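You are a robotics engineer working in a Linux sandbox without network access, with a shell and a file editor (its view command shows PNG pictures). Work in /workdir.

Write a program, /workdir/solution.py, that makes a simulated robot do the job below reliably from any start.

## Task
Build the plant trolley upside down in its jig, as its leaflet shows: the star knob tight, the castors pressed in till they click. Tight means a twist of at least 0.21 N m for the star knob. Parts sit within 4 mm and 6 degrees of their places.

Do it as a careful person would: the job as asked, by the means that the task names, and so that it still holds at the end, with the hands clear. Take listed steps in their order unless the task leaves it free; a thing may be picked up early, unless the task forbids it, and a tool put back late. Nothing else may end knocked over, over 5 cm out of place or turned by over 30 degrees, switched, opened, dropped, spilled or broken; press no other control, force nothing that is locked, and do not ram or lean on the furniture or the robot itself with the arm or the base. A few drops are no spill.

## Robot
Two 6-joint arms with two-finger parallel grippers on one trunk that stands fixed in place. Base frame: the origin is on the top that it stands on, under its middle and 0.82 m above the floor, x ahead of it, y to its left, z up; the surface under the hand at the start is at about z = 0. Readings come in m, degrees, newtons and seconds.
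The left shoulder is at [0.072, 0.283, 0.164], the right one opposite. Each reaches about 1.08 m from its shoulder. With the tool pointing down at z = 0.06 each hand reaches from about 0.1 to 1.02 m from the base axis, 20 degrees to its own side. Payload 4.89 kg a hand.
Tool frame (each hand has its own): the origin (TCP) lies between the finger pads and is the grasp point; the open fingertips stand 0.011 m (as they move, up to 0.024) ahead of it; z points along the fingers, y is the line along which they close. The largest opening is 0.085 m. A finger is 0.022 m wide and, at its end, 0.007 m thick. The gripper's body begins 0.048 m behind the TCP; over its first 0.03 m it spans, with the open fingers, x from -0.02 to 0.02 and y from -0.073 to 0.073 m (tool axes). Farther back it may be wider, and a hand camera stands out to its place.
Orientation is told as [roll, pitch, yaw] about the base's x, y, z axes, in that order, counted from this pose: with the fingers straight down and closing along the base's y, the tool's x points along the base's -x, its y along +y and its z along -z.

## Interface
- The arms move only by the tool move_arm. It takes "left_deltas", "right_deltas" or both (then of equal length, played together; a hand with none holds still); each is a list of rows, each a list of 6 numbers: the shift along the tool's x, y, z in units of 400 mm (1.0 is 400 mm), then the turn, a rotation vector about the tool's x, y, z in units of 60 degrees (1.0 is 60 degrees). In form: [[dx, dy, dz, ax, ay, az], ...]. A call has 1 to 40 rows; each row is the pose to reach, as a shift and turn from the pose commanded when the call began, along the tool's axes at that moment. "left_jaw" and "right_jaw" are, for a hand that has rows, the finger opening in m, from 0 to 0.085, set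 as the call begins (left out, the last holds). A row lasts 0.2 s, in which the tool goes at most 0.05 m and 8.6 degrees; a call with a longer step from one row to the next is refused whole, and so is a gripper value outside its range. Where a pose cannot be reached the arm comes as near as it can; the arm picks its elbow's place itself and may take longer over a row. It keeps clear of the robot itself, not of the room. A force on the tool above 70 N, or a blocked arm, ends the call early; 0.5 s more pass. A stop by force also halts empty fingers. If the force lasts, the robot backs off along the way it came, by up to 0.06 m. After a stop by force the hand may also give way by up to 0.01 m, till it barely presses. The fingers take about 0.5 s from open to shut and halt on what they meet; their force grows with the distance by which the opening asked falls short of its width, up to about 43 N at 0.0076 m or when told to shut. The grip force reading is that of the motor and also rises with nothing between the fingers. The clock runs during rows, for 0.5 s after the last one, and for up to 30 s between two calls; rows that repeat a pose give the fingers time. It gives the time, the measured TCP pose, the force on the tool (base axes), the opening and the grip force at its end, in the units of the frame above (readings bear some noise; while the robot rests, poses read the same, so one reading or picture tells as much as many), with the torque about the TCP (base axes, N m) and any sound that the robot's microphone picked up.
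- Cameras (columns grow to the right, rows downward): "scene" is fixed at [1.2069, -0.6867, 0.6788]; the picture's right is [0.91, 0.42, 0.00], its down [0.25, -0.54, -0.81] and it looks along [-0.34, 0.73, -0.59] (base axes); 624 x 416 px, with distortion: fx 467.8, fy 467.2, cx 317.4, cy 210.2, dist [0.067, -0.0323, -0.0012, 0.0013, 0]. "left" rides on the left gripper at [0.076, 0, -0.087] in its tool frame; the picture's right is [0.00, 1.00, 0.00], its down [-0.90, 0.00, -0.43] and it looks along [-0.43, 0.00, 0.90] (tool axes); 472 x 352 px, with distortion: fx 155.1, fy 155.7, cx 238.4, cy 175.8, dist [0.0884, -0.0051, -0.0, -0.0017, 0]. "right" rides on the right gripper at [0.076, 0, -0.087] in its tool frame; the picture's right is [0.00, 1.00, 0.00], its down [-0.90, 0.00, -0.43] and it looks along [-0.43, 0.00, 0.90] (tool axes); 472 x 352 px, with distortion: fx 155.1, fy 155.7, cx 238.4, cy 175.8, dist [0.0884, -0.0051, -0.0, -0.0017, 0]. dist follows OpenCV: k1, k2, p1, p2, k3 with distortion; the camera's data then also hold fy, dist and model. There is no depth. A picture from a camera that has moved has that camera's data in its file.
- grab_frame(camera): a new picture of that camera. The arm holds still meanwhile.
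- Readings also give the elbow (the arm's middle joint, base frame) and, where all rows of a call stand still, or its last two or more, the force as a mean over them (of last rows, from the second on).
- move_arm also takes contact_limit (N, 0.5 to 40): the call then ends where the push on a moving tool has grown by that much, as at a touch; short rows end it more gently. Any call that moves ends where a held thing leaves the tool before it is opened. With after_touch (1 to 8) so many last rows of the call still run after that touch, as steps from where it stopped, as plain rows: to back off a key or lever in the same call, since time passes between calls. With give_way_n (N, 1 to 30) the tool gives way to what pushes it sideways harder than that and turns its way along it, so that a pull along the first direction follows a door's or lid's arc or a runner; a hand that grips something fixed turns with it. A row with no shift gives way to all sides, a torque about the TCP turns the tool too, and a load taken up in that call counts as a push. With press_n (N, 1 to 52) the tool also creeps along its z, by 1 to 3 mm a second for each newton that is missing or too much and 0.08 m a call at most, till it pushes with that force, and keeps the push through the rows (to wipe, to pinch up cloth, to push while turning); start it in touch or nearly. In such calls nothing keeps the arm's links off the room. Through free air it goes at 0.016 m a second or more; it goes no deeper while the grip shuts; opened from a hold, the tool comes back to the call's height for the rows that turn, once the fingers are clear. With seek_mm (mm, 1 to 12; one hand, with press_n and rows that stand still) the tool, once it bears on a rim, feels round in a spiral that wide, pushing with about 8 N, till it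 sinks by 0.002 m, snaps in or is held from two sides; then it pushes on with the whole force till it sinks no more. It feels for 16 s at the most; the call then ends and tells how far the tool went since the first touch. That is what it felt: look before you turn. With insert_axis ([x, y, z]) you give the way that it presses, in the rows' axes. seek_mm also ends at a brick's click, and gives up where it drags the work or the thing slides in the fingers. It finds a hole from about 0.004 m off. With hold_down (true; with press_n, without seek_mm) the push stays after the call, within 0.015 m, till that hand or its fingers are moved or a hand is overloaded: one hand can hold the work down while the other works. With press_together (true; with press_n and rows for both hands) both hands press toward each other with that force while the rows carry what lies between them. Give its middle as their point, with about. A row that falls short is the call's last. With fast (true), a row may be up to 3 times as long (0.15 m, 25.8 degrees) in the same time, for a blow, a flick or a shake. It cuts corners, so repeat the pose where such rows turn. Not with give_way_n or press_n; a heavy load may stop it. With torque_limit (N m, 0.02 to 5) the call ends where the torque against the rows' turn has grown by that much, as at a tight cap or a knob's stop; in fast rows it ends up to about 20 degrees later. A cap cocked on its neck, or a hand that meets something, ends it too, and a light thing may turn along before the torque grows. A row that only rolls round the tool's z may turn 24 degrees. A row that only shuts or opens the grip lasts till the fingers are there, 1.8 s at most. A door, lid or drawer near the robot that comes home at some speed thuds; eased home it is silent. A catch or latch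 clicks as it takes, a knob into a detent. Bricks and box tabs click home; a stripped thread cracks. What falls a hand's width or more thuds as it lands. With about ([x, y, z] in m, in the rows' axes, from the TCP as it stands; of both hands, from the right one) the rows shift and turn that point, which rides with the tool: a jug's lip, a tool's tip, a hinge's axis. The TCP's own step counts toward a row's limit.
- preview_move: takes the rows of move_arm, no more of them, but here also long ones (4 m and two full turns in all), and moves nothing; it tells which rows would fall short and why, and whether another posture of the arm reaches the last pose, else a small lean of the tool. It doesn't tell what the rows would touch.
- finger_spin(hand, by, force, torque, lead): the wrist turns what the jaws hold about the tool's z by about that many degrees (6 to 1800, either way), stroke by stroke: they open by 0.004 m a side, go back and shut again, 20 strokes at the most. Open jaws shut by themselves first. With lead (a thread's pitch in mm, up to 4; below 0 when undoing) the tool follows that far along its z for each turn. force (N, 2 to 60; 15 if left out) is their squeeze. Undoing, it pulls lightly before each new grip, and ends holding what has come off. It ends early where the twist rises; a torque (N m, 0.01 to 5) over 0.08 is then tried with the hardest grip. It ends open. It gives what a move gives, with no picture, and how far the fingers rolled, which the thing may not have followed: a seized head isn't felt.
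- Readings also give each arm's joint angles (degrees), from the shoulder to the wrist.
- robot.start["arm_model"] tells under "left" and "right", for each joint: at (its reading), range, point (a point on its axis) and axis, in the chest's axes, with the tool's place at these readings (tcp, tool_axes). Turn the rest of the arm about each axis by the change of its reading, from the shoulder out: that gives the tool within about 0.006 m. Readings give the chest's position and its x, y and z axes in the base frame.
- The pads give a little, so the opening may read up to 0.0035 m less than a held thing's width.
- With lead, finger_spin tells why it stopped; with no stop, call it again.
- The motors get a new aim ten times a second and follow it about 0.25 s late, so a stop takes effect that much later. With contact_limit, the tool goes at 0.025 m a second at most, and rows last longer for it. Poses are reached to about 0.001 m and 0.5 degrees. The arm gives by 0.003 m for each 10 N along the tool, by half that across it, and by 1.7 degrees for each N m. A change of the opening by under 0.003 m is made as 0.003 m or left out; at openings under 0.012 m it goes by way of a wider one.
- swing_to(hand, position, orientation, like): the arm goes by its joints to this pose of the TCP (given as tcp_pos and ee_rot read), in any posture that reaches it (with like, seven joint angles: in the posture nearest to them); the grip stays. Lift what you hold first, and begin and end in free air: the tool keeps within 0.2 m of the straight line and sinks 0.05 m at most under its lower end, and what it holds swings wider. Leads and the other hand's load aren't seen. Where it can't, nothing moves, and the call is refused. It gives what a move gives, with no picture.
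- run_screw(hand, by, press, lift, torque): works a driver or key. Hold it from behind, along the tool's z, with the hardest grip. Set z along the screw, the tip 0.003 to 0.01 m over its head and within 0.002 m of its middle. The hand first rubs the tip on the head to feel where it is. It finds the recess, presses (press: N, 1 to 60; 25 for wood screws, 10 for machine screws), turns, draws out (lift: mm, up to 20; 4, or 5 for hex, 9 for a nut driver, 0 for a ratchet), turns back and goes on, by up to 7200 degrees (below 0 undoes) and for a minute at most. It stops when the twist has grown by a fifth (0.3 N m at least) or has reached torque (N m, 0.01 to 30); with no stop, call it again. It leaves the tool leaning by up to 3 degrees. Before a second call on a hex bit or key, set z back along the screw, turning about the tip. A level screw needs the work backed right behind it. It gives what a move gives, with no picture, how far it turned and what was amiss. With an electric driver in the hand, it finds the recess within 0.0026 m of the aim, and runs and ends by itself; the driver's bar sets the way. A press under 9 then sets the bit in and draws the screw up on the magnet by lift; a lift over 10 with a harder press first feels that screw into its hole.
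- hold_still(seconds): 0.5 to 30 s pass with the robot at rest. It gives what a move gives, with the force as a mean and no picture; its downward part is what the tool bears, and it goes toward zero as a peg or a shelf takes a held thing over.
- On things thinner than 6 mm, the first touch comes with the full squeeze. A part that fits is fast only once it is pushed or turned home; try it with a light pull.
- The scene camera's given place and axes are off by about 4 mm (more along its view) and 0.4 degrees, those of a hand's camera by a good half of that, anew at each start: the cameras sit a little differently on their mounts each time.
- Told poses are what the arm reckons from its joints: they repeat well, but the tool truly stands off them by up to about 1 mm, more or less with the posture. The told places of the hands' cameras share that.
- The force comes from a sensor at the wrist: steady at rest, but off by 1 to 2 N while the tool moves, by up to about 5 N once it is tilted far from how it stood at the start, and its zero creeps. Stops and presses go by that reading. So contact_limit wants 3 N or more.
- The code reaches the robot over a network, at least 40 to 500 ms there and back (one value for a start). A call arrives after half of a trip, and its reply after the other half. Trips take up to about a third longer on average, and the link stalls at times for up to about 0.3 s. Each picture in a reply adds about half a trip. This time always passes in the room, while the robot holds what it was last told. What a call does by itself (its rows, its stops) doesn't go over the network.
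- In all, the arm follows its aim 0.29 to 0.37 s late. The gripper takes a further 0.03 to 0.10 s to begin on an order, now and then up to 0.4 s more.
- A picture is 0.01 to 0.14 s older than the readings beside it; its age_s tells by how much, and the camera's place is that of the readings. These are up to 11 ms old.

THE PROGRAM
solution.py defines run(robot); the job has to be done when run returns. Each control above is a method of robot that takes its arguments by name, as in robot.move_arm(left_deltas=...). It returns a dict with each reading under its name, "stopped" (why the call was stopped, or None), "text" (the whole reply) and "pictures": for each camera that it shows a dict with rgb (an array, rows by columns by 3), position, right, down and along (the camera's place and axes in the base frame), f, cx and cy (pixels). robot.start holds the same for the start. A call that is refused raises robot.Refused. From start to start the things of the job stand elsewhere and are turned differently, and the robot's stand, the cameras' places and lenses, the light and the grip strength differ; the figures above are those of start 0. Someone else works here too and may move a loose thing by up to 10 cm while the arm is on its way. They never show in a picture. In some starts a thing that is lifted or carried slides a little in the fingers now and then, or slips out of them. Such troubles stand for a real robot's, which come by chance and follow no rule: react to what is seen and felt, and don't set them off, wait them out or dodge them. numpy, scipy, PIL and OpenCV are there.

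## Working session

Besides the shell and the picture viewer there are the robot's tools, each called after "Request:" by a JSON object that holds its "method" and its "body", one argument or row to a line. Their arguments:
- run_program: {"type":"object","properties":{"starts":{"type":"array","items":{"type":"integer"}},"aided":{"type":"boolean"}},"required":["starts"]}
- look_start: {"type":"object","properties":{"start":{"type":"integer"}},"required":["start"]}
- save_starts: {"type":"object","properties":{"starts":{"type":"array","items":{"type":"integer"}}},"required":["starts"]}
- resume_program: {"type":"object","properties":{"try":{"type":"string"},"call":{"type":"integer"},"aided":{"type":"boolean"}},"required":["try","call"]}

Start 0 reads:
time: 0.0
left_tcp_pos: [0.619, 0.3338, 0.2988]
left_ee_rot: [0.0, 0.0, -0.1]
left_ft_force: [0.0, 0.0, 0.0]
left_torque: [0.0, 0.0, 0.0]
left_width: 0.0852
left_grasp_force: 0.1
left_joint angles: [-5.0, 8.1, 0.0, 88.4, 96.4, 90.0, -5.1]
left_elbow: [0.12, 0.418, 0.5849]
right_tcp_pos: [0.571, -0.1779, 0.2655]
right_ee_rot: [0.1, 0.0, 0.0]
right_ft_force: [0.0, 0.0, 0.0]
right_torque: [0.0, 0.0, 0.0]
right_width: 0.0852
right_grasp_force: 0.1
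right_joint angles: [11.6, 8.8, 0.0, 92.4, 101.2, 89.9, 11.7]
right_elbow: [0.1219, -0.4001, 0.5843]
chest position: [0.0002, 0.0001, 0.1639]
chest axes: [[1.0, -0.0004, 0.0], [0.0004, 1.0, 0.0], [0.0, 0.0, 1.0]]
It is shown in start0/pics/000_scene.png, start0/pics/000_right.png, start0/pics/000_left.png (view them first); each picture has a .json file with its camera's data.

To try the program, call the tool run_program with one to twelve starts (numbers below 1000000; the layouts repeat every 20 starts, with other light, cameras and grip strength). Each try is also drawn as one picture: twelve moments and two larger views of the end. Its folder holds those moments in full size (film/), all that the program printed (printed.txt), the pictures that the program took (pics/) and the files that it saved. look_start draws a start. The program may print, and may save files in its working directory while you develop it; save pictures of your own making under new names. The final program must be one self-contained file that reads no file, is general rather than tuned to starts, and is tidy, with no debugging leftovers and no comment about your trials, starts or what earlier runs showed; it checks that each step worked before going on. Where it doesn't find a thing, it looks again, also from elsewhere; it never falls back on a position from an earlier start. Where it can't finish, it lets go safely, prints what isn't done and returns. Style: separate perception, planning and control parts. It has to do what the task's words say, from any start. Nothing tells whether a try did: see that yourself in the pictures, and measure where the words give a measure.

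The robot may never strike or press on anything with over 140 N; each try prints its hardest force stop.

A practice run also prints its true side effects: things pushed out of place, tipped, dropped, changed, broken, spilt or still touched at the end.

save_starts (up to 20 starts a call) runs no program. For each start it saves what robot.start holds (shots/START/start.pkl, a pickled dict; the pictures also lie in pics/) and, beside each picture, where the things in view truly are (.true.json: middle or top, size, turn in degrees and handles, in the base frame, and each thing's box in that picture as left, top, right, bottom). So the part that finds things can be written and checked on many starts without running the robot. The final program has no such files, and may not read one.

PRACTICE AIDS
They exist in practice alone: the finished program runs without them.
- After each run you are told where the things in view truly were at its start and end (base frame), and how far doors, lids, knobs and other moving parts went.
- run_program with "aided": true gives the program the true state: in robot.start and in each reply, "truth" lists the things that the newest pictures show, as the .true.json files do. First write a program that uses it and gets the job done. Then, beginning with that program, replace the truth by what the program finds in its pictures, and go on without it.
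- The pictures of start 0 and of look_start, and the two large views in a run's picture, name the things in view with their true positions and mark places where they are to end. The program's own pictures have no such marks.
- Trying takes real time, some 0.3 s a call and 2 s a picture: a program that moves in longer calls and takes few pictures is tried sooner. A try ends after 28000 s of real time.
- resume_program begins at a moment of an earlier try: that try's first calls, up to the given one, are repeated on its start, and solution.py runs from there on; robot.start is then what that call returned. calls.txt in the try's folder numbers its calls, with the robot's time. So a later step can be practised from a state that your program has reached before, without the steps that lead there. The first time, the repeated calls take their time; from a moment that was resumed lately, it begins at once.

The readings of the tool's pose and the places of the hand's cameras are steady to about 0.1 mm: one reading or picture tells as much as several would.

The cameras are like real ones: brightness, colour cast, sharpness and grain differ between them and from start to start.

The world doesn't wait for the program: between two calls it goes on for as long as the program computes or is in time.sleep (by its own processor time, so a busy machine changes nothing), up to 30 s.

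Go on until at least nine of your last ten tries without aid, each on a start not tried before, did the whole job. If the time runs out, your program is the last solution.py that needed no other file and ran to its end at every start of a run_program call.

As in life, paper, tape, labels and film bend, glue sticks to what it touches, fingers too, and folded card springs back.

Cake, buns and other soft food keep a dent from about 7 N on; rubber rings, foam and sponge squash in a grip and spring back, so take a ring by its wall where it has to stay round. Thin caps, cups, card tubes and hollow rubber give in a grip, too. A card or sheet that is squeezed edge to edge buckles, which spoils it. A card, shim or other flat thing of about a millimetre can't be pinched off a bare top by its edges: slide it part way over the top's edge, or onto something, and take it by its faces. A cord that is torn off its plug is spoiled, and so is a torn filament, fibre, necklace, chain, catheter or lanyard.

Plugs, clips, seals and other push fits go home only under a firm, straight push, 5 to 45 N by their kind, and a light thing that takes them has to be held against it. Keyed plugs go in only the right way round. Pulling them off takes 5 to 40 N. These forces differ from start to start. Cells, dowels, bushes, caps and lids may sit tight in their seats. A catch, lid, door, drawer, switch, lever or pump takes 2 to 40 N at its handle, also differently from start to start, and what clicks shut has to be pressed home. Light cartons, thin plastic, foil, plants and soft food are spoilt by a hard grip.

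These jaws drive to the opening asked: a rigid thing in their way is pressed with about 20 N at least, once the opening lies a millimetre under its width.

```bash
cd /workdir; ls -laR . | head -50; cat start0/pics/*.json; nproc; free -g; python3 -c "import cv2, scipy, numpy; print(cv2.__version__, scipy.__version__, numpy.__version__)"
```

```text
.:
total 16
drwxr-xr-x  4 agent agent 4096 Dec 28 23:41 .
drwxr-xr-x 22 root  root  4096 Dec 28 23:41 ..
drwxr-xr-x  2 agent agent 4096 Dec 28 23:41 pics
drwxr-xr-x  3 agent agent 4096 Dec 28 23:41 start0

./pics:
total 8
drwxr-xr-x 2 agent agent 4096 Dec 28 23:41 .
drwxr-xr-x 4 agent agent 4096 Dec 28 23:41 ..

./start0:
total 12
drwxr-xr-x 3 agent agent 4096 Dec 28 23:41 .
drwxr-xr-x 4 agent agent 4096 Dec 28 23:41 ..
drwxr-xr-x 2 agent agent 4096 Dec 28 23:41 pics

./start0/pics:
total 892
drwxr-xr-x 2 agent agent   4096 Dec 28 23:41 .
drwxr-xr-x 3 agent agent   4096 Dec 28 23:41 ..
-rw-r--r-- 1 agent agent    271 Jan  1  1970 000_left.json
-rw-r--r-- 1 agent agent 222697 Jan  1  1970 000_left.png
-rw-r--r-- 1 agent agent    275 Jan  1  1970 000_right.json
-rw-r--r-- 1 agent agent 221105 Jan  1  1970 000_right.png
-rw-r--r-- 1 agent agent    275 Jan  1  1970 000_scene.json
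-rw-r--r-- 1 agent agent 445122 Jan  1  1970 000_scene.png
{"position": [0.5418, 0.3332, 0.385], "right": [0.0022, 1.0, -0.0014], "down": [0.9018, -0.0014, 0.432], "along": [0.432, -0.0022, -0.9018], "f": 155.1, "cx": 238.4, "cy": 175.8, "fy": 155.7, "dist": [0.0884, -0.0051, -0.0, -0.0017, 0], "model": "radial", "age_s": 0.114}{"position": [0.4963, -0.1786, 0.3533], "right": [0.0015, 1.0, -0.0002], "down": [0.9024, -0.0012, 0.4308], "along": [0.4308, -0.0008, -0.9024], "f": 155.1, "cx": 238.4, "cy": 175.8, "fy": 155.7, "dist": [0.0884, -0.0051, -0.0, -0.0017, 0], "model": "radial", "age_s": 0.101}{"position": [1.2069, -0.6867, 0.6788], "right": [0.9081, 0.4187, 0.0], "down": [0.2472, -0.5363, -0.807], "along": [-0.3379, 0.7329, -0.5905], "f": 467.8, "cx": 317.4, "cy": 210.2, "fy": 467.2, "dist": [0.067, -0.0323, -0.0012, 0.0013, 0], "model": "radial", "age_s": 0.117}2
               total        used        free      shared  buff/cache   available
Mem:               3           0           3           0           0           3
Swap:              0           0           0
4.12.0 1.16.1 2.3.5
```

View /workdir/start0/pics/000_scene.png

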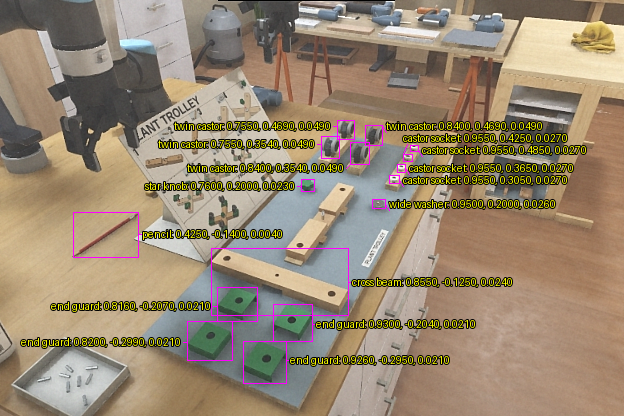

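View /workdir/start0/pics/000_right.png

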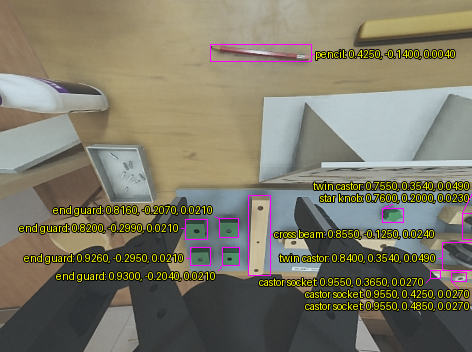

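View /workdir/start0/pics/000_left.png

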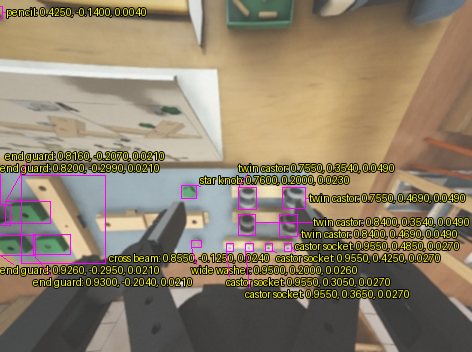

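Request:
{"method": "save_starts", "body": {
  "starts": [0,1,2,3,4,5,6,7,8,9,10,11,12,13,14,15,16,17,18,19]
}}

```text
shots/0: start.pkl, pics/000_scene.true.json, pics/000_right.true.json, pics/000_left.true.json
shots/1: start.pkl, pics/000_scene.true.json, pics/000_right.true.json, pics/000_left.true.json
shots/2: start.pkl, pics/000_scene.true.json, pics/000_right.true.json, pics/000_left.true.json
shots/3: start.pkl, pics/000_scene.true.json, pics/000_right.true.json, pics/000_left.true.json
shots/4: start.pkl, pics/000_scene.true.json, pics/000_right.true.json, pics/000_left.true.json
shots/5: start.pkl, pics/000_scene.true.json, pics/000_right.true.json, pics/000_left.true.json
shots/6: start.pkl, pics/000_scene.true.json, pics/000_right.true.json, pics/000_left.true.json
shots/7: start.pkl, pics/000_scene.true.json, pics/000_right.true.json, pics/000_left.true.json
shots/8: start.pkl, pics/000_scene.true.json, pics/000_right.true.json, pics/000_left.true.json
shots/9: start.pkl, pics/000_scene.true.json, pics/000_right.true.json, pics/000_left.true.json
shots/10: start.pkl, pics/000_scene.true.json, pics/000_right.true.json, pics/000_left.true.json
shots/11: start.pkl, pics/000_scene.true.json, pics/000_right.true.json, pics/000_left.true.json
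shots/12: start.pkl, pics/000_scene.true.json, pics/000_right.true.json, pics/000_left.true.json
shots/13: start.pkl, pics/000_scene.true.json, pics/000_right.true.json, pics/000_left.true.json
shots/14: start.pkl, pics/000_scene.true.json, pics/000_right.true.json, pics/000_left.true.json
shots/15: start.pkl, pics/000_scene.true.json, pics/000_right.true.json, pics/000_left.true.json
shots/16: start.pkl, pics/000_scene.true.json, pics/000_right.true.json, pics/000_left.true.json
shots/17: start.pkl, pics/000_scene.true.json, pics/000_right.true.json, pics/000_left.true.json
shots/18: start.pkl, pics/000_scene.true.json, pics/000_right.true.json, pics/000_left.true.json
shots/19: start.pkl, pics/000_scene.true.json, pics/000_right.true.json, pics/000_left.true.json
```

Request:
{"method": "look_start", "body": {
  "start": 1
}}

```text
time: 0.0
left_tcp_pos: [0.5451, 0.412, 0.3213]
left_ee_rot: [0.0, 0.2, 0.1]
left_ft_force: [0.0, 0.0, 0.0]
left_torque: [0.0, 0.0, 0.0]
left_width: 0.0852
left_grasp_force: 0.1
left_joint angles: [-15.1, -3.3, 0.0, 96.9, 93.4, 90.1, -15.0]
left_elbow: [0.039, 0.4071, 0.5879]
right_tcp_pos: [0.5322, -0.1776, 0.2798]
right_ee_rot: [-0.2, 0.0, 0.0]
right_ft_force: [0.0, 0.0, 0.0]
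right_torque: [0.0, 0.0, 0.0]
right_width: 0.0852
right_grasp_force: 0.0
right_joint angles: [12.6, 3.7, 0.0, 96.0, 99.7, 90.2, 12.6]
right_elbow: [0.0849, -0.407, 0.5881]
chest position: [0.0001, -0.0001, 0.1639]
chest axes: [[1.0, 0.0, 0.0], [0.0, 1.0, 0.0], [0.0, 0.0, 1.0]]
pictures: runs/002_start1/pics/000_scene.png, runs/002_start1/pics/000_right.png, runs/002_start1/pics/000_left.png
```

```bash
cd /workdir; ls -R shots/0 runs; cat shots/0/pics/000_scene.true.json; echo; python3 -c "
import pickle
d=pickle.load(open('shots/0/start.pkl','rb'))
for k,v in d.items():
    if k!='pictures': print(k, v)
print({k:{a:(b if a!='rgb' else b.shape) for a,b in v.items()} for k,v in d['pictures'].items()})
"
```

```text
runs:
002_start1

runs/002_start1:
pics

runs/002_start1/pics:
000_left.json
000_left.png
000_right.json
000_right.png
000_scene.json
000_scene.png

shots/0:
pics
start.pkl

shots/0/pics:
000_left.json
000_left.png
000_left.true.json
000_right.json
000_right.png
000_right.true.json
000_scene.json
000_scene.png
000_scene.true.json
{"time_s": 0.0, "things": [{"name": "cross beam", "centre": [0.855, -0.125, 0.024], "size": [0.28, 0.044, 0.024], "yaw": 180.0, "tilt": 0, "foot_top_z": [0.012, 0.036], "box": [211, 248, 348, 315]}, {"name": "wide washer", "centre": [0.95, 0.2, 0.026], "size": [0.03, 0.03, 0.003], "yaw": 90.0, "tilt": 0, "foot_top_z": [0.024, 0.027], "box": [372, 199, 385, 208]}, {"name": "end guard", "centre": [0.926, -0.295, 0.021], "size": [0.052, 0.051, 0.018], "yaw": 180.0, "tilt": 0, "foot_top_z": [0.012, 0.03], "box": [243, 341, 286, 383]}, {"name": "castor socket", "centre": [0.955, 0.305, 0.027], "size": [0.023, 0.022, 0.026], "yaw": 90.0, "tilt": 0, "foot_top_z": [0.014, 0.04], "box": [389, 175, 399, 183]}, {"name": "end guard", "centre": [0.93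, -0.204, 0.021], "size": [0.052, 0.051, 0.018], "yaw": 90.0, "tilt": 0, "foot_top_z": [0.012, 0.03], "box": [273, 304, 312, 341]}, {"name": "castor socket", "centre": [0.955, 0.365, 0.027], "size": [0.023, 0.022, 0.026], "yaw": 90.0, "tilt": 0, "foot_top_z": [0.014, 0.04], "box": [397, 164, 405, 172]}, {"name": "end guard", "centre": [0.82, -0.299, 0.021], "size": [0.052, 0.051, 0.018], "yaw": -90.0, "tilt": 0, "foot_top_z": [0.012, 0.03], "box": [187, 321, 232, 360]}, {"name": "castor socket", "centre": [0.955, 0.425, 0.027], "size": [0.023, 0.022, 0.026], "yaw": 90.0, "tilt": 0, "foot_top_z": [0.014, 0.04], "box": [403, 154, 412, 161]}, {"name": "end guard", "centre": [0.816, -0.207, 0.021], "size": [0.052, 0.051, 0.018], "yaw": 180.0, "tilt": 0, "foot_top_z": [0.012, 0.03], "box": [217, 287, 257, 321]}, {"name": "castor socket", "centre": [0.955, 0.485, 0.027], "size": [0.023, 0.022, 0.026], "yaw": 90.0, "tilt": 0, "foot_top_z": [0.014, 0.04], "box": [410, 145, 418, 151]}, {"name": "star knob", "centre": [0.76, 0.2, 0.023], "size": [0.033, 0.031, 0.021], "yaw": 90.0, "tilt": 0, "foot_top_z": [0.012, 0.033], "box": [301, 179, 314, 191]}, {"name": "twin castor", "centre": [0.755, 0.354, 0.049], "size": [0.044, 0.038, 0.066], "yaw": 90.0, "tilt": 2, "foot_top_z": [0.015, 0.083], "box": [321, 136, 339, 158]}, {"name": "twin castor", "centre": [0.755, 0.469, 0.049], "size": [0.044, 0.038, 0.066], "yaw": 90.0, "tilt": 2, "foot_top_z": [0.015, 0.083], "box": [337, 120, 354, 139]}, {"name": "twin castor", "centre": [0.84, 0.354, 0.049], "size": [0.044, 0.038, 0.066], "yaw": 90.0, "tilt": 2, "foot_top_z": [0.015, 0.083], "box": [350, 142, 369, 164]}, {"name": "twin castor", "centre": [0.84, 0.469, 0.049], "size": [0.044, 0.038, 0.066], "yaw": 90.0, "tilt": 2, "foot_top_z": [0.015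, 0.083], "box": [365, 125, 382, 145]}, {"name": "pencil", "centre": [0.425, -0.14, 0.004], "size": [0.172, 0.008, 0.008], "yaw": -95.0, "tilt": 0, "foot_top_z": [0.0, 0.008], "box": [73, 212, 138, 257]}]}
stopped None
text time: 0.0
left_tcp_pos: [0.619, 0.3338, 0.2988]
left_ee_rot: [0.0, 0.0, -0.1]
left_ft_force: [0.0, 0.0, 0.0]
left_torque: [0.0, 0.0, 0.0]
left_width: 0.0852
left_grasp_force: 0.1
left_joint angles: [-5.0, 8.1, 0.0, 88.4, 96.4, 90.0, -5.1]
left_elbow: [0.12, 0.418, 0.5849]
right_tcp_pos: [0.571, -0.1779, 0.2655]
right_ee_rot: [0.1, 0.0, 0.0]
right_ft_force: [0.0, 0.0, 0.0]
right_torque: [0.0, 0.0, 0.0]
right_width: 0.0852
right_grasp_force: 0.1
right_joint angles: [11.6, 8.8, 0.0, 92.4, 101.2, 89.9, 11.7]
right_elbow: [0.1219, -0.4001, 0.5843]
chest position: [0.0002, 0.0001, 0.1639]
chest axes: [[1.0, -0.0004, 0.0], [0.0004, 1.0, 0.0], [0.0, 0.0, 1.0]]
time 0.0
left_tcp_pos [0.619, 0.3338, 0.2988]
left_ee_rot [0.0, 0.0, -0.1]
left_ft_force [0.0, 0.0, 0.0]
left_torque [0.0, 0.0, 0.0]
left_width 0.0852
left_grasp_force 0.1
left_joint angles [-5.0, 8.1, 0.0, 88.4, 96.4, 90.0, -5.1]
left_elbow [0.12, 0.418, 0.5849]
right_tcp_pos [0.571, -0.1779, 0.2655]
right_ee_rot [0.1, 0.0, 0.0]
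right_ft_force [0.0, 0.0, 0.0]
right_torque [0.0, 0.0, 0.0]
right_width 0.0852
right_grasp_force 0.1
right_joint angles [11.6, 8.8, 0.0, 92.4, 101.2, 89.9, 11.7]
right_elbow [0.1219, -0.4001, 0.5843]
chest position [0.0002, 0.0001, 0.1639]
chest axes [[1.0, -0.0004, 0.0], [0.0004, 1.0, 0.0], [0.0, 0.0, 1.0]]
arm_model {'left': {'at': [-4.99, 8.06, 0.0, 88.38, 96.45, 89.98, -5.06], 'range': [[-170.0, 170.0], [-95.0, 112.0], [0.0, 0.0], [2.0, 164.0], [-66.0, 273.0], [-170.0, 170.0], [-175.0, 175.0]], 'point': [[0.06, 0.42, 0.0], [0.072, 0.2825, 0.0], [0.072, 0.2825, 0.0], [0.12, 0.4182, 0.4208], [0.508, 0.4521, 0.3769], [0.5191, 0.3255, 0.3769], [0.6187, 0.3342, 0.2769]], 'axis': [[0.0, 0.0, -1.0], [-0.0869, 0.9962, 0.0], [0.0, 0.0, 0.0], [-0.0869, 0.9962, 0.0], [0.0869, -0.9962, 0.0], [0.9962, 0.0869, 0.0001], [-0.0001, 0.0003, 1.0]], 'slides': [False, False, False, False, False, False, False], 'tcp': [0.6187, 0.3342, 0.1348], 'tool_axes': [[-1.0, 0.0013, -0.0001], [0.0013, 1.0, -0.0003], [0.0001, -0.0003, -1.0]]}, 'right': {'at': [11.63, 8.79, 0.0, 92.44, 101.2, 89.94, 11.65], 'range': [[-170.0, 170.0], [-95.0, 112.0], [0.0, 0.0], [2.0, 164.0], [-66.0, 273.0], [-170.0, 170.0], [-175.0, 175.0]], 'point': [[0.06, -0.42, 0.0], [0.0322, -0.2848, 0.0], [0.0322, -0.2848, 0.0], [0.1222, -0.4, 0.42], [0.4988, -0.3225, 0.3437], [0.4732, -0.1981, 0.3437], [0.5711, -0.1779, 0.2436]], 'axis': [[0.0, 0.0, 1.0], [-0.2017, 0.9795, 0.0], [0.0, 0.0, 0.0], [-0.2017, 0.9795, 0.0], [0.2017, -0.9795, 0.0], [-0.9795, -0.2017, 0.0006], [-0.0008, 0.0009, -1.0]], 'slides': [False, False, False, False, False, False, False], 'tcp': [0.571, -0.1777, 0.1016], 'tool_axes': [[-1.0, 0.0003, 0.0008], [0.0003, 1.0, 0.0009], [-0.0008, 0.0009, -1.0]]}}
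{'scene': {'position': array([ 1.2069, -0.6867,  0.6788]), 'right': array([0.9081, 0.4187, 0.    ]), 'down': array([ 0.2472, -0.5363, -0.807 ]), 'along': array([-0.3379,  0.7329, -0.5905]), 'f': 467.8, 'cx': 317.4, 'cy': 210.2, 'fy': 467.2, 'dist': array([ 0.067 , -0.0323, -0.0012,  0.0013,  0.    ]), 'model': 'radial', 'age_s': 0.117, 'rgb': (416, 624, 3)}, 'right': {'position': array([ 0.4963, -0.1786,  0.3533]), 'right': array([ 1.5e-03,  1.0e+00, -2.0e-04]), 'down': array([ 0.9024, -0.0012,  0.4308]), 'along': array([ 4.308e-01, -8.000e-04, -9.024e-01]), 'f': 155.1, 'cx': 238.4, 'cy': 175.8, 'fy': 155.7, 'dist': array([ 0.0884, -0.0051, -0.    , -0.0017,  0.    ]), 'model': 'radial', 'age_s': 0.101, 'rgb': (352, 472, 3)}, 'left': {'position': array([0.5418, 0.3332, 0.385 ]), 'right': array([ 0.0022,  1.    , -0.0014]), 'down': array([ 0.9018, -0.0014,  0.432 ]), 'along': array([ 0.432 , -0.0022, -0.9018]), 'f': 155.1, 'cx': 238.4, 'cy': 175.8, 'fy': 155.7, 'dist': array([ 0.0884, -0.0051, -0.    , -0.0017,  0.    ]), 'model': 'radial', 'age_s': 0.114, 'rgb': (352, 472, 3)}}
```

View /workdir/runs/002_start1/pics/000_scene.png

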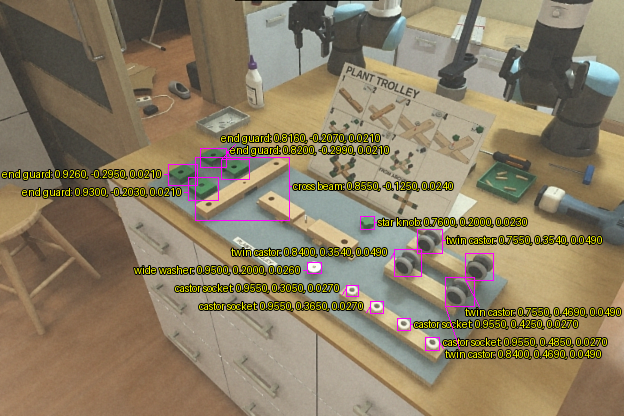

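```bash
cd /workdir; python3 -c "
import json,pickle
for s in range(20):
    d=pickle.load(open(f'shots/{s}/start.pkl','rb'))
    print('==',s, d['pictures']['scene']['position'], d['pictures']['scene']['f'], d['pictures']['left']['f'], d['left_tcp_pos'], d['right_tcp_pos'], d['chest position'])
    seen={}
    for c in ['scene','left','right']:
        for t in json.load(open(f'shots/{s}/pics/000_{c}.true.json'))['things']:
            seen[(t['name'],tuple(t['centre']))]=t
    for k in sorted(seen): 
        t=seen[k]; print('  ',t['name'],t['centre'],t['yaw'],end=';')
    print()
"
python3 -c "
import cv2,numpy as np
ims=[cv2.imread(f'/workdir/shots/{s}/pics/000_scene.png') for s in range(20)]
for k in range(0,20,6):
    g=ims[k:k+6]
    while len(g)<6: g.append(np.zeros_like(ims[0]))
    cv2.imwrite(f'/workdir/pics/m{k}.png',np.vstack([np.hstack(g[0:3]),np.hstack(g[3:6])]))
"
```

```text
== 0 [ 1.2069 -0.6867  0.6788] 467.8 155.1 [0.619, 0.3338, 0.2988] [0.571, -0.1779, 0.2655] [0.0002, 0.0001, 0.1639]
   castor socket [0.955, 0.305, 0.027] 90.0;   castor socket [0.955, 0.365, 0.027] 90.0;   castor socket [0.955, 0.425, 0.027] 90.0;   castor socket [0.955, 0.485, 0.027] 90.0;   cross beam [0.855, -0.125, 0.024] 180.0;   end guard [0.816, -0.207, 0.021] 180.0;   end guard [0.82, -0.299, 0.021] -90.0;   end guard [0.926, -0.295, 0.021] 180.0;   end guard [0.93, -0.204, 0.021] 90.0;   pencil [0.425, -0.14, 0.004] -95.0;   star knob [0.76, 0.2, 0.023] 90.0;   twin castor [0.755, 0.354, 0.049] 90.0;   twin castor [0.755, 0.469, 0.049] 90.0;   twin castor [0.84, 0.354, 0.049] 90.0;   twin castor [0.84, 0.469, 0.049] 90.0;   wide washer [0.95, 0.2, 0.026] 90.0;
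== 1 [1.4432 0.6394 0.7478] 456.9 155.1 [0.5451, 0.412, 0.3213] [0.5322, -0.1776, 0.2798] [0.0001, -0.0001, 0.1639]
   castor socket [0.955, 0.305, 0.027] 90.0;   castor socket [0.955, 0.365, 0.027] 90.0;   castor socket [0.955, 0.425, 0.027] 90.0;   castor socket [0.955, 0.485, 0.027] 90.0;   cross beam [0.855, -0.125, 0.024] -180.0;   end guard [0.816, -0.207, 0.021] 180.0;   end guard [0.82, -0.299, 0.021] -90.0;   end guard [0.926, -0.295, 0.021] 180.0;   end guard [0.93, -0.203, 0.021] 90.0;   pencil [0.425, -0.14, 0.004] -95.0;   star knob [0.76, 0.2, 0.023] 90.0;   twin castor [0.755, 0.354, 0.049] 90.0;   twin castor [0.755, 0.469, 0.049] 90.0;   twin castor [0.84, 0.354, 0.049] 90.0;   twin castor [0.84, 0.469, 0.049] 90.0;   wide washer [0.95, 0.2, 0.026] 90.0;
== 2 [1.6389 0.8897 1.0104] 532.2 155.1 [0.5144, 0.3667, 0.3045] [0.4284, -0.5517, 0.3781] [-0.0001, -0.0, 0.1642]
   castor socket [0.955, 0.305, 0.027] 90.0;   castor socket [0.955, 0.365, 0.027] 90.0;   castor socket [0.955, 0.425, 0.027] 90.0;   castor socket [0.955, 0.485, 0.027] 90.0;   cross beam [0.855, -0.125, 0.024] 180.0;   end guard [0.816, -0.207, 0.021] 180.0;   end guard [0.82, -0.299, 0.021] -90.0;   end guard [0.926, -0.295, 0.021] 180.0;   end guard [0.93, -0.204, 0.021] 90.0;   star knob [0.76, 0.2, 0.023] 90.0;   twin castor [0.755, 0.354, 0.049] 90.0;   twin castor [0.755, 0.469, 0.049] 90.0;   twin castor [0.84, 0.354, 0.049] 90.0;   twin castor [0.84, 0.469, 0.049] 90.0;   wide washer [0.95, 0.2, 0.026] 90.0;   wooden dowel [0.416, 0.385, 0.007] -91.0;
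== 3 [ 1.3822 -0.5089  1.2513] 553.0 155.1 [0.5653, 0.3715, 0.2979] [0.6189, -0.1673, 0.2753] [0.0001, 0.0001, 0.1638]
   castor socket [0.955, 0.305, 0.027] 90.0;   castor socket [0.955, 0.365, 0.027] 90.0;   castor socket [0.955, 0.425, 0.027] 90.0;   castor socket [0.955, 0.485, 0.027] 90.0;   cross beam [0.855, -0.125, 0.024] 180.0;   end guard [0.816, -0.207, 0.021] 180.0;   end guard [0.82, -0.299, 0.021] -90.0;   end guard [0.926, -0.295, 0.021] 180.0;   end guard [0.93, -0.204, 0.021] 90.0;   star knob [0.76, 0.2, 0.023] 90.0;   twin castor [0.755, 0.354, 0.049] 90.0;   twin castor [0.755, 0.469, 0.049] 90.0;   twin castor [0.84, 0.354, 0.049] 90.0;   twin castor [0.84, 0.469, 0.049] 90.0;   wide washer [0.95, 0.2, 0.026] 90.0;   wooden dowel [0.416, 0.385, 0.007] -91.0;
== 4 [1.6145 0.8291 1.0884] 502.9 155.1 [0.6364, 0.3707, 0.3332] [0.4074, -0.5598, 0.3555] [-0.0, -0.0, 0.1639]
   castor socket [0.955, 0.305, 0.027] 90.0;   castor socket [0.955, 0.365, 0.027] 90.0;   castor socket [0.955, 0.425, 0.027] 90.0;   castor socket [0.955, 0.485, 0.027] 90.0;   cross beam [0.855, -0.125, 0.024] 180.0;   end guard [0.816, -0.207, 0.021] 180.0;   end guard [0.82, -0.299, 0.021] -90.0;   end guard [0.926, -0.295, 0.021] 180.0;   end guard [0.93, -0.204, 0.021] 90.0;   glue bottle [0.5, -0.465, 0.088] -100.0;   star knob [0.76, 0.2, 0.023] 90.0;   twin castor [0.755, 0.354, 0.049] 90.0;   twin castor [0.755, 0.469, 0.049] 90.0;   twin castor [0.84, 0.354, 0.049] 90.0;   twin castor [0.84, 0.469, 0.049] 90.0;   wide washer [0.95, 0.2, 0.026] 90.0;
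== 5 [1.3727 0.5766 0.8702] 373.0 155.1 [0.475, 0.3709, 0.3139] [0.5419, -0.1444, 0.3274] [0.0, 0.0001, 0.1642]
   castor socket [0.955, 0.305, 0.027] 90.0;   castor socket [0.955, 0.365, 0.027] 90.0;   castor socket [0.955, 0.425, 0.027] 90.0;   castor socket [0.955, 0.485, 0.027] 90.0;   cross beam [0.855, -0.125, 0.024] -180.0;   end guard [0.816, -0.207, 0.021] 180.0;   end guard [0.82, -0.299, 0.021] -90.0;   end guard [0.926, -0.295, 0.021] 180.0;   end guard [0.93, -0.203, 0.021] 90.0;   star knob [0.76, 0.2, 0.023] 90.0;   twin castor [0.755, 0.354, 0.049] 90.0;   twin castor [0.755, 0.469, 0.049] 90.0;   twin castor [0.84, 0.354, 0.049] 90.0;   twin castor [0.84, 0.469, 0.049] 90.0;   wide washer [0.95, 0.2, 0.026] 90.0;   wooden dowel [0.416, 0.385, 0.007] -91.0;
== 6 [1.3342 0.894  0.8759] 417.2 155.1 [0.3532, 0.6696, 0.3583] [0.4201, -0.5544, 0.3621] [0.0001, 0.0, 0.1639]
   castor socket [0.955, 0.305, 0.027] 90.0;   castor socket [0.955, 0.365, 0.027] 90.0;   castor socket [0.955, 0.425, 0.027] 90.0;   castor socket [0.955, 0.485, 0.027] 90.0;   cross beam [0.855, -0.125, 0.024] 180.0;   end guard [0.816, -0.207, 0.021] 180.0;   end guard [0.82, -0.299, 0.021] -90.0;   end guard [0.926, -0.295, 0.021] 180.0;   end guard [0.93, -0.204, 0.021] 90.0;   glue bottle [0.5, -0.465, 0.088] -100.0;   star knob [0.76, 0.2, 0.023] 90.0;   twin castor [0.755, 0.354, 0.049] 90.0;   twin castor [0.755, 0.469, 0.049] 90.0;   twin castor [0.84, 0.354, 0.049] 90.0;   twin castor [0.84, 0.469, 0.049] 90.0;   wide washer [0.95, 0.2, 0.026] 90.0;
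== 7 [1.2937 0.7916 0.7135] 446.2 155.1 [0.5625, 0.401, 0.2802] [0.5915, -0.191, 0.3164] [0.0001, 0.0002, 0.1639]
   castor socket [0.955, 0.305, 0.027] 90.0;   castor socket [0.955, 0.365, 0.027] 90.0;   castor socket [0.955, 0.425, 0.027] 90.0;   castor socket [0.955, 0.485, 0.027] 90.0;   cross beam [0.855, -0.125, 0.024] 180.0;   end guard [0.816, -0.207, 0.021] 180.0;   end guard [0.82, -0.299, 0.021] -90.0;   end guard [0.926, -0.295, 0.021] 180.0;   end guard [0.93, -0.204, 0.021] 90.0;   star knob [0.76, 0.2, 0.023] 90.0;   twin castor [0.755, 0.354, 0.049] 90.0;   twin castor [0.755, 0.469, 0.049] 90.0;   twin castor [0.84, 0.354, 0.049] 90.0;   twin castor [0.84, 0.469, 0.049] 90.0;   wide washer [0.95, 0.2, 0.026] 90.0;   wooden dowel [0.416, 0.385, 0.007] -91.0;
== 8 [1.3138 0.8993 0.8508] 427.5 155.1 [0.3478, 0.6694, 0.312] [0.5505, -0.1093, 0.3189] [0.0001, -0.0, 0.164]
   castor socket [0.955, 0.305, 0.027] 90.0;   castor socket [0.955, 0.365, 0.027] 90.0;   castor socket [0.955, 0.425, 0.027] 90.0;   castor socket [0.955, 0.485, 0.027] 90.0;   cross beam [0.855, -0.125, 0.024] -180.0;   end guard [0.816, -0.207, 0.021] 180.0;   end guard [0.82, -0.299, 0.021] -90.0;   end guard [0.926, -0.295, 0.021] 180.0;   end guard [0.93, -0.203, 0.021] 90.0;   star knob [0.76, 0.2, 0.023] 90.0;   trolley leaflet [0.579, 0.046, 0.133] 90.0;   twin castor [0.755, 0.354, 0.049] 90.0;   twin castor [0.755, 0.469, 0.049] 90.0;   twin castor [0.84, 0.354, 0.049] 90.0;   twin castor [0.84, 0.469, 0.049] 90.0;   wide washer [0.95, 0.2, 0.026] 90.0;
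== 9 [1.2076 0.6511 0.9047] 369.1 155.1 [0.6256, 0.3262, 0.3485] [0.5505, -0.1084, 0.2831] [0.0, 0.0, 0.1639]
   castor socket [0.955, 0.305, 0.027] 90.0;   castor socket [0.955, 0.365, 0.027] 90.0;   castor socket [0.955, 0.425, 0.027] 90.0;   castor socket [0.955, 0.485, 0.027] 90.0;   cross beam [0.855, -0.125, 0.024] 180.0;   end guard [0.816, -0.207, 0.021] 180.0;   end guard [0.82, -0.299, 0.021] -90.0;   end guard [0.926, -0.295, 0.021] 180.0;   end guard [0.93, -0.204, 0.021] 90.0;   star knob [0.76, 0.2, 0.023] 90.0;   trolley leaflet [0.577, 0.112, 0.133] 88.0;   twin castor [0.755, 0.354, 0.049] 90.0;   twin castor [0.755, 0.469, 0.049] 90.0;   twin castor [0.84, 0.354, 0.049] 90.0;   twin castor [0.84, 0.469, 0.049] 90.0;   wide washer [0.95, 0.2, 0.026] 90.0;
== 10 [1.1265 0.6823 0.9194] 351.8 155.1 [0.5464, 0.4022, 0.3133] [0.6138, -0.199, 0.2785] [0.0002, 0.0002, 0.1639]
   castor socket [0.955, 0.305, 0.027] 90.0;   castor socket [0.955, 0.365, 0.027] 90.0;   castor socket [0.955, 0.425, 0.027] 90.0;   castor socket [0.955, 0.485, 0.027] 90.0;   cross beam [0.855, -0.125, 0.024] 180.0;   end guard [0.816, -0.207, 0.021] 180.0;   end guard [0.82, -0.299, 0.021] -90.0;   end guard [0.926, -0.295, 0.021] 180.0;   end guard [0.93, -0.204, 0.021] 90.0;   star knob [0.76, 0.2, 0.023] 90.0;   twin castor [0.755, 0.354, 0.049] 90.0;   twin castor [0.755, 0.469, 0.049] 90.0;   twin castor [0.84, 0.354, 0.049] 90.0;   twin castor [0.84, 0.469, 0.049] 90.0;   wide washer [0.95, 0.2, 0.026] 90.0;   wooden dowel [0.416, 0.385, 0.007] -91.0;
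== 11 [1.1751 0.7926 0.8198] 393.7 155.1 [0.4695, 0.307, 0.3331] [0.5326, -0.1772, 0.3447] [0.0002, -0.0, 0.164]
   castor socket [0.955, 0.305, 0.027] 90.0;   castor socket [0.955, 0.365, 0.027] 90.0;   castor socket [0.955, 0.425, 0.027] 90.0;   castor socket [0.955, 0.485, 0.027] 90.0;   cross beam [0.855, -0.125, 0.024] -180.0;   end guard [0.816, -0.207, 0.021] 180.0;   end guard [0.82, -0.299, 0.021] -90.0;   end guard [0.926, -0.295, 0.021] 180.0;   end guard [0.93, -0.203, 0.021] 90.0;   star knob [0.76, 0.2, 0.023] 90.0;   twin castor [0.755, 0.354, 0.049] 90.0;   twin castor [0.755, 0.469, 0.049] 90.0;   twin castor [0.84, 0.354, 0.049] 90.0;   twin castor [0.84, 0.469, 0.049] 90.0;   wide washer [0.95, 0.2, 0.026] 90.0;   wooden dowel [0.406, 0.34, 0.007] -125.0;
== 12 [1.4341 1.4393 0.5143] 553.0 155.1 [0.3541, 0.6699, 0.2952] [0.4521, -0.1461, 0.2678] [-0.0001, -0.0002, 0.1641]
   castor socket [0.955, 0.305, 0.027] 90.0;   castor socket [0.955, 0.365, 0.027] 90.0;   castor socket [0.955, 0.425, 0.027] 90.0;   castor socket [0.955, 0.485, 0.027] 90.0;   cross beam [0.855, -0.125, 0.024] -180.0;   end guard [0.816, -0.207, 0.021] 180.0;   end guard [0.82, -0.299, 0.021] -90.0;   end guard [0.926, -0.295, 0.021] 180.0;   end guard [0.93, -0.203, 0.021] 90.0;   pencil [0.425, -0.14, 0.004] -95.0;   star knob [0.76, 0.2, 0.023] 90.0;   twin castor [0.755, 0.354, 0.049] 90.0;   twin castor [0.755, 0.469, 0.049] 90.0;   twin castor [0.84, 0.354, 0.049] 90.0;   twin castor [0.84, 0.469, 0.049] 90.0;   wide washer [0.95, 0.2, 0.026] 90.0;
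== 13 [1.1989 0.772  0.8072] 412.3 155.1 [0.527, 0.372, 0.2706] [0.5525, -0.0948, 0.2997] [-0.0001, 0.0001, 0.1641]
   castor socket [0.955, 0.305, 0.027] 90.0;   castor socket [0.955, 0.365, 0.027] 90.0;   castor socket [0.955, 0.425, 0.027] 90.0;   castor socket [0.955, 0.485, 0.027] 90.0;   cross beam [0.855, -0.125, 0.024] 180.0;   end guard [0.816, -0.207, 0.021] 180.0;   end guard [0.82, -0.299, 0.021] -90.0;   end guard [0.926, -0.295, 0.021] 180.0;   end guard [0.93, -0.204, 0.021] 90.0;   star knob [0.76, 0.2, 0.023] 90.0;   twin castor [0.755, 0.354, 0.049] 90.0;   twin castor [0.755, 0.469, 0.049] 90.0;   twin castor [0.84, 0.354, 0.049] 90.0;   twin castor [0.84, 0.469, 0.049] 90.0;   wide washer [0.95, 0.2, 0.026] 90.0;   wooden dowel [0.416, 0.385, 0.007] -91.0;
== 14 [1.2783 0.7711 0.7355] 434.4 155.1 [0.5813, 0.3981, 0.2629] [0.5479, -0.1215, 0.3246] [-0.0, 0.0001, 0.164]
   castor socket [0.955, 0.305, 0.027] 90.0;   castor socket [0.955, 0.365, 0.027] 90.0;   castor socket [0.955, 0.425, 0.027] 90.0;   castor socket [0.955, 0.485, 0.027] 90.0;   cross beam [0.855, -0.125, 0.024] -180.0;   end guard [0.816, -0.207, 0.021] 180.0;   end guard [0.82, -0.299, 0.021] -90.0;   end guard [0.926, -0.295, 0.021] 180.0;   end guard [0.93, -0.203, 0.021] 90.0;   star knob [0.76, 0.2, 0.023] 90.0;   trolley leaflet [0.582, 0.058, 0.133] 87.0;   twin castor [0.755, 0.354, 0.049] 90.0;   twin castor [0.755, 0.469, 0.049] 90.0;   twin castor [0.84, 0.354, 0.049] 90.0;   twin castor [0.84, 0.469, 0.049] 90.0;   wide washer [0.95, 0.2, 0.026] 90.0;
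== 15 [1.453  0.6513 0.8326] 371.4 155.1 [0.5655, 0.3953, 0.3374] [0.4251, -0.5533, 0.3792] [-0.0, 0.0001, 0.1639]
   castor socket [0.955, 0.305, 0.027] 90.0;   castor socket [0.955, 0.365, 0.027] 90.0;   castor socket [0.955, 0.425, 0.027] 90.0;   castor socket [0.955, 0.485, 0.027] 90.0;   cross beam [0.855, -0.125, 0.024] 180.0;   end guard [0.816, -0.207, 0.021] 180.0;   end guard [0.82, -0.299, 0.021] -90.0;   end guard [0.926, -0.295, 0.021] 180.0;   end guard [0.93, -0.204, 0.021] 90.0;   glue bottle [0.5, -0.465, 0.088] -100.0;   star knob [0.76, 0.2, 0.023] 90.0;   twin castor [0.755, 0.354, 0.049] 90.0;   twin castor [0.755, 0.469, 0.049] 90.0;   twin castor [0.84, 0.354, 0.049] 90.0;   twin castor [0.84, 0.469, 0.049] 90.0;   wide washer [0.95, 0.2, 0.026] 90.0;
== 16 [1.0839 0.8954 0.7256] 441.8 155.1 [0.4945, 0.3824, 0.2984] [0.5981, -0.1919, 0.2585] [0.0, 0.0001, 0.1641]
   castor socket [0.955, 0.305, 0.027] 90.0;   castor socket [0.955, 0.365, 0.027] 90.0;   castor socket [0.955, 0.425, 0.027] 90.0;   castor socket [0.955, 0.485, 0.027] 90.0;   cross beam [0.855, -0.125, 0.024] 180.0;   end guard [0.816, -0.207, 0.021] 180.0;   end guard [0.82, -0.299, 0.021] -90.0;   end guard [0.926, -0.295, 0.021] 180.0;   end guard [0.93, -0.204, 0.021] 90.0;   star knob [0.76, 0.2, 0.023] 90.0;   twin castor [0.755, 0.354, 0.049] 90.0;   twin castor [0.755, 0.469, 0.049] 90.0;   twin castor [0.84, 0.354, 0.049] 90.0;   twin castor [0.84, 0.469, 0.049] 90.0;   wide washer [0.95, 0.2, 0.026] 90.0;   wooden dowel [0.416, 0.385, 0.007] -91.0;
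== 17 [1.2635 0.7793 0.7374] 422.8 155.1 [0.5957, 0.4072, 0.3292] [0.5448, -0.131, 0.342] [-0.0001, -0.0002, 0.1639]
   castor socket [0.955, 0.305, 0.027] 90.0;   castor socket [0.955, 0.365, 0.027] 90.0;   castor socket [0.955, 0.425, 0.027] 90.0;   castor socket [0.955, 0.485, 0.027] 90.0;   cross beam [0.855, -0.125, 0.024] -180.0;   end guard [0.816, -0.207, 0.021] 180.0;   end guard [0.82, -0.299, 0.021] -90.0;   end guard [0.926, -0.295, 0.021] 180.0;   end guard [0.93, -0.203, 0.021] 90.0;   star knob [0.76, 0.2, 0.023] 90.0;   trolley leaflet [0.581, 0.087, 0.133] 87.0;   twin castor [0.755, 0.354, 0.049] 90.0;   twin castor [0.755, 0.469, 0.049] 90.0;   twin castor [0.84, 0.354, 0.049] 90.0;   twin castor [0.84, 0.469, 0.049] 90.0;   wide washer [0.95, 0.2, 0.026] 90.0;
== 18 [1.138  0.8764 0.7156] 420.4 155.1 [0.4791, 0.2913, 0.3289] [0.5387, -0.1571, 0.3584] [-0.0, -0.0001, 0.164]
   castor socket [0.955, 0.305, 0.027] 90.0;   castor socket [0.955, 0.365, 0.027] 90.0;   castor socket [0.955, 0.425, 0.027] 90.0;   castor socket [0.955, 0.485, 0.027] 90.0;   cross beam [0.855, -0.125, 0.024] 180.0;   end guard [0.816, -0.207, 0.021] 180.0;   end guard [0.82, -0.299, 0.021] -90.0;   end guard [0.926, -0.295, 0.021] 180.0;   end guard [0.93, -0.204, 0.021] 90.0;   star knob [0.76, 0.2, 0.023] 90.0;   trolley leaflet [0.571, 0.102, 0.133] 89.0;   twin castor [0.755, 0.354, 0.049] 90.0;   twin castor [0.755, 0.469, 0.049] 90.0;   twin castor [0.84, 0.354, 0.049] 90.0;   twin castor [0.84, 0.469, 0.049] 90.0;   wide washer [0.95, 0.2, 0.026] 90.0;
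== 19 [1.5029 1.0682 0.8259] 553.0 155.1 [0.5214, 0.3323, 0.3281] [0.5534, -0.0917, 0.3064] [-0.0, -0.0002, 0.1639]
   castor socket [0.955, 0.305, 0.027] 90.0;   castor socket [0.955, 0.365, 0.027] 90.0;   castor socket [0.955, 0.425, 0.027] 90.0;   castor socket [0.955, 0.485, 0.027] 90.0;   cross beam [0.855, -0.125, 0.024] 180.0;   end guard [0.816, -0.207, 0.021] 180.0;   end guard [0.82, -0.299, 0.021] -90.0;   end guard [0.926, -0.295, 0.021] 180.0;   end guard [0.93, -0.204, 0.021] 90.0;   star knob [0.76, 0.2, 0.023] 90.0;   trolley leaflet [0.593, 0.137, 0.133] 91.0;   twin castor [0.755, 0.354, 0.049] 90.0;   twin castor [0.755, 0.469, 0.049] 90.0;   twin castor [0.84, 0.354, 0.049] 90.0;   twin castor [0.84, 0.469, 0.049] 90.0;   wide washer [0.95, 0.2, 0.026] 90.0;
```

View /workdir/pics/m0.png

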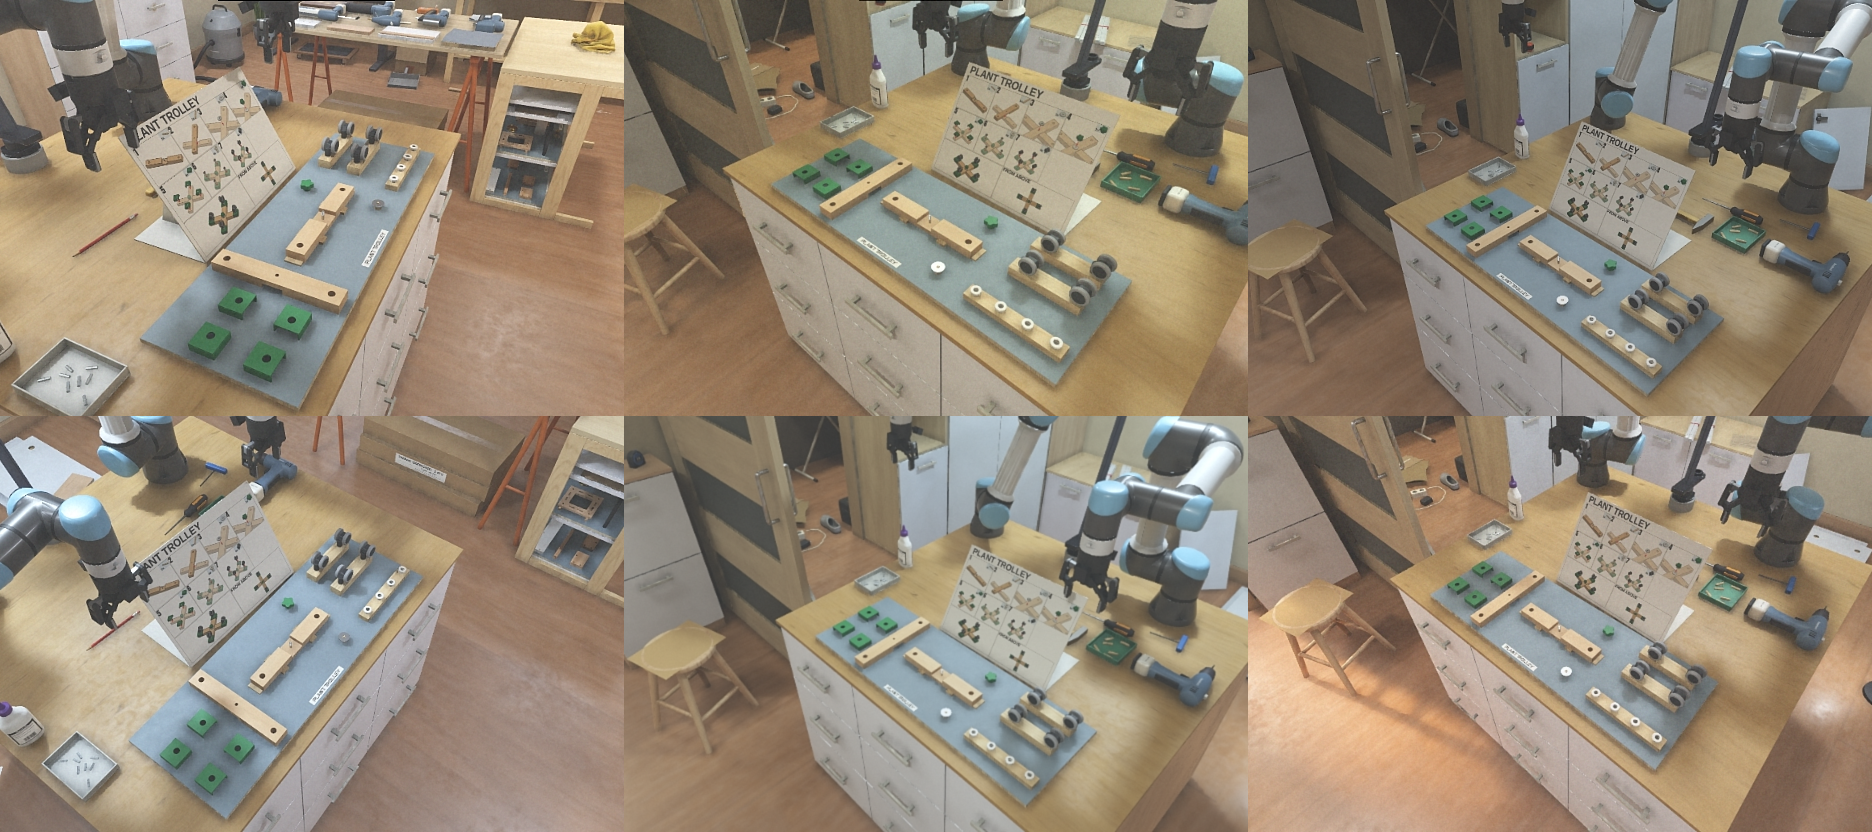

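```bash
cd /workdir; python3 -c "
import cv2,numpy as np
for s,box in [(1,(300,50,510,230)),(0,(110,60,310,270))]:
    im=cv2.imread(f'/workdir/shots/{s}/pics/000_scene.png')
    c=im[box[1]:box[3],box[0]:box[2]]
    cv2.imwrite(f'pics/leaf{s}.png',cv2.resize(c,None,fx=5,fy=5,interpolation=cv2.INTER_CUBIC))
"; cat shots/8/pics/*.true.json | tr '}' '\n' | grep leaflet
```

```text
, {"name": "trolley leaflet", "centre": [0.579, 0.046, 0.133], "size": [0.42, 0.193, 0.265], "yaw": 90.0, "tilt": 0, "foot_top_z": [0.0, 0.265], "box": [-21, 183, 111, 286]
, {"name": "trolley leaflet", "centre": [0.579, 0.046, 0.133], "size": [0.42, 0.193, 0.265], "yaw": 90.0, "tilt": 0, "foot_top_z": [0.0, 0.265], "box": [180, 94, 492, 180]
, {"name": "trolley leaflet", "centre": [0.579, 0.046, 0.133], "size": [0.42, 0.193, 0.265], "yaw": 90.0, "tilt": 0, "foot_top_z": [0.0, 0.265], "box": [233, 91, 363, 237]
```

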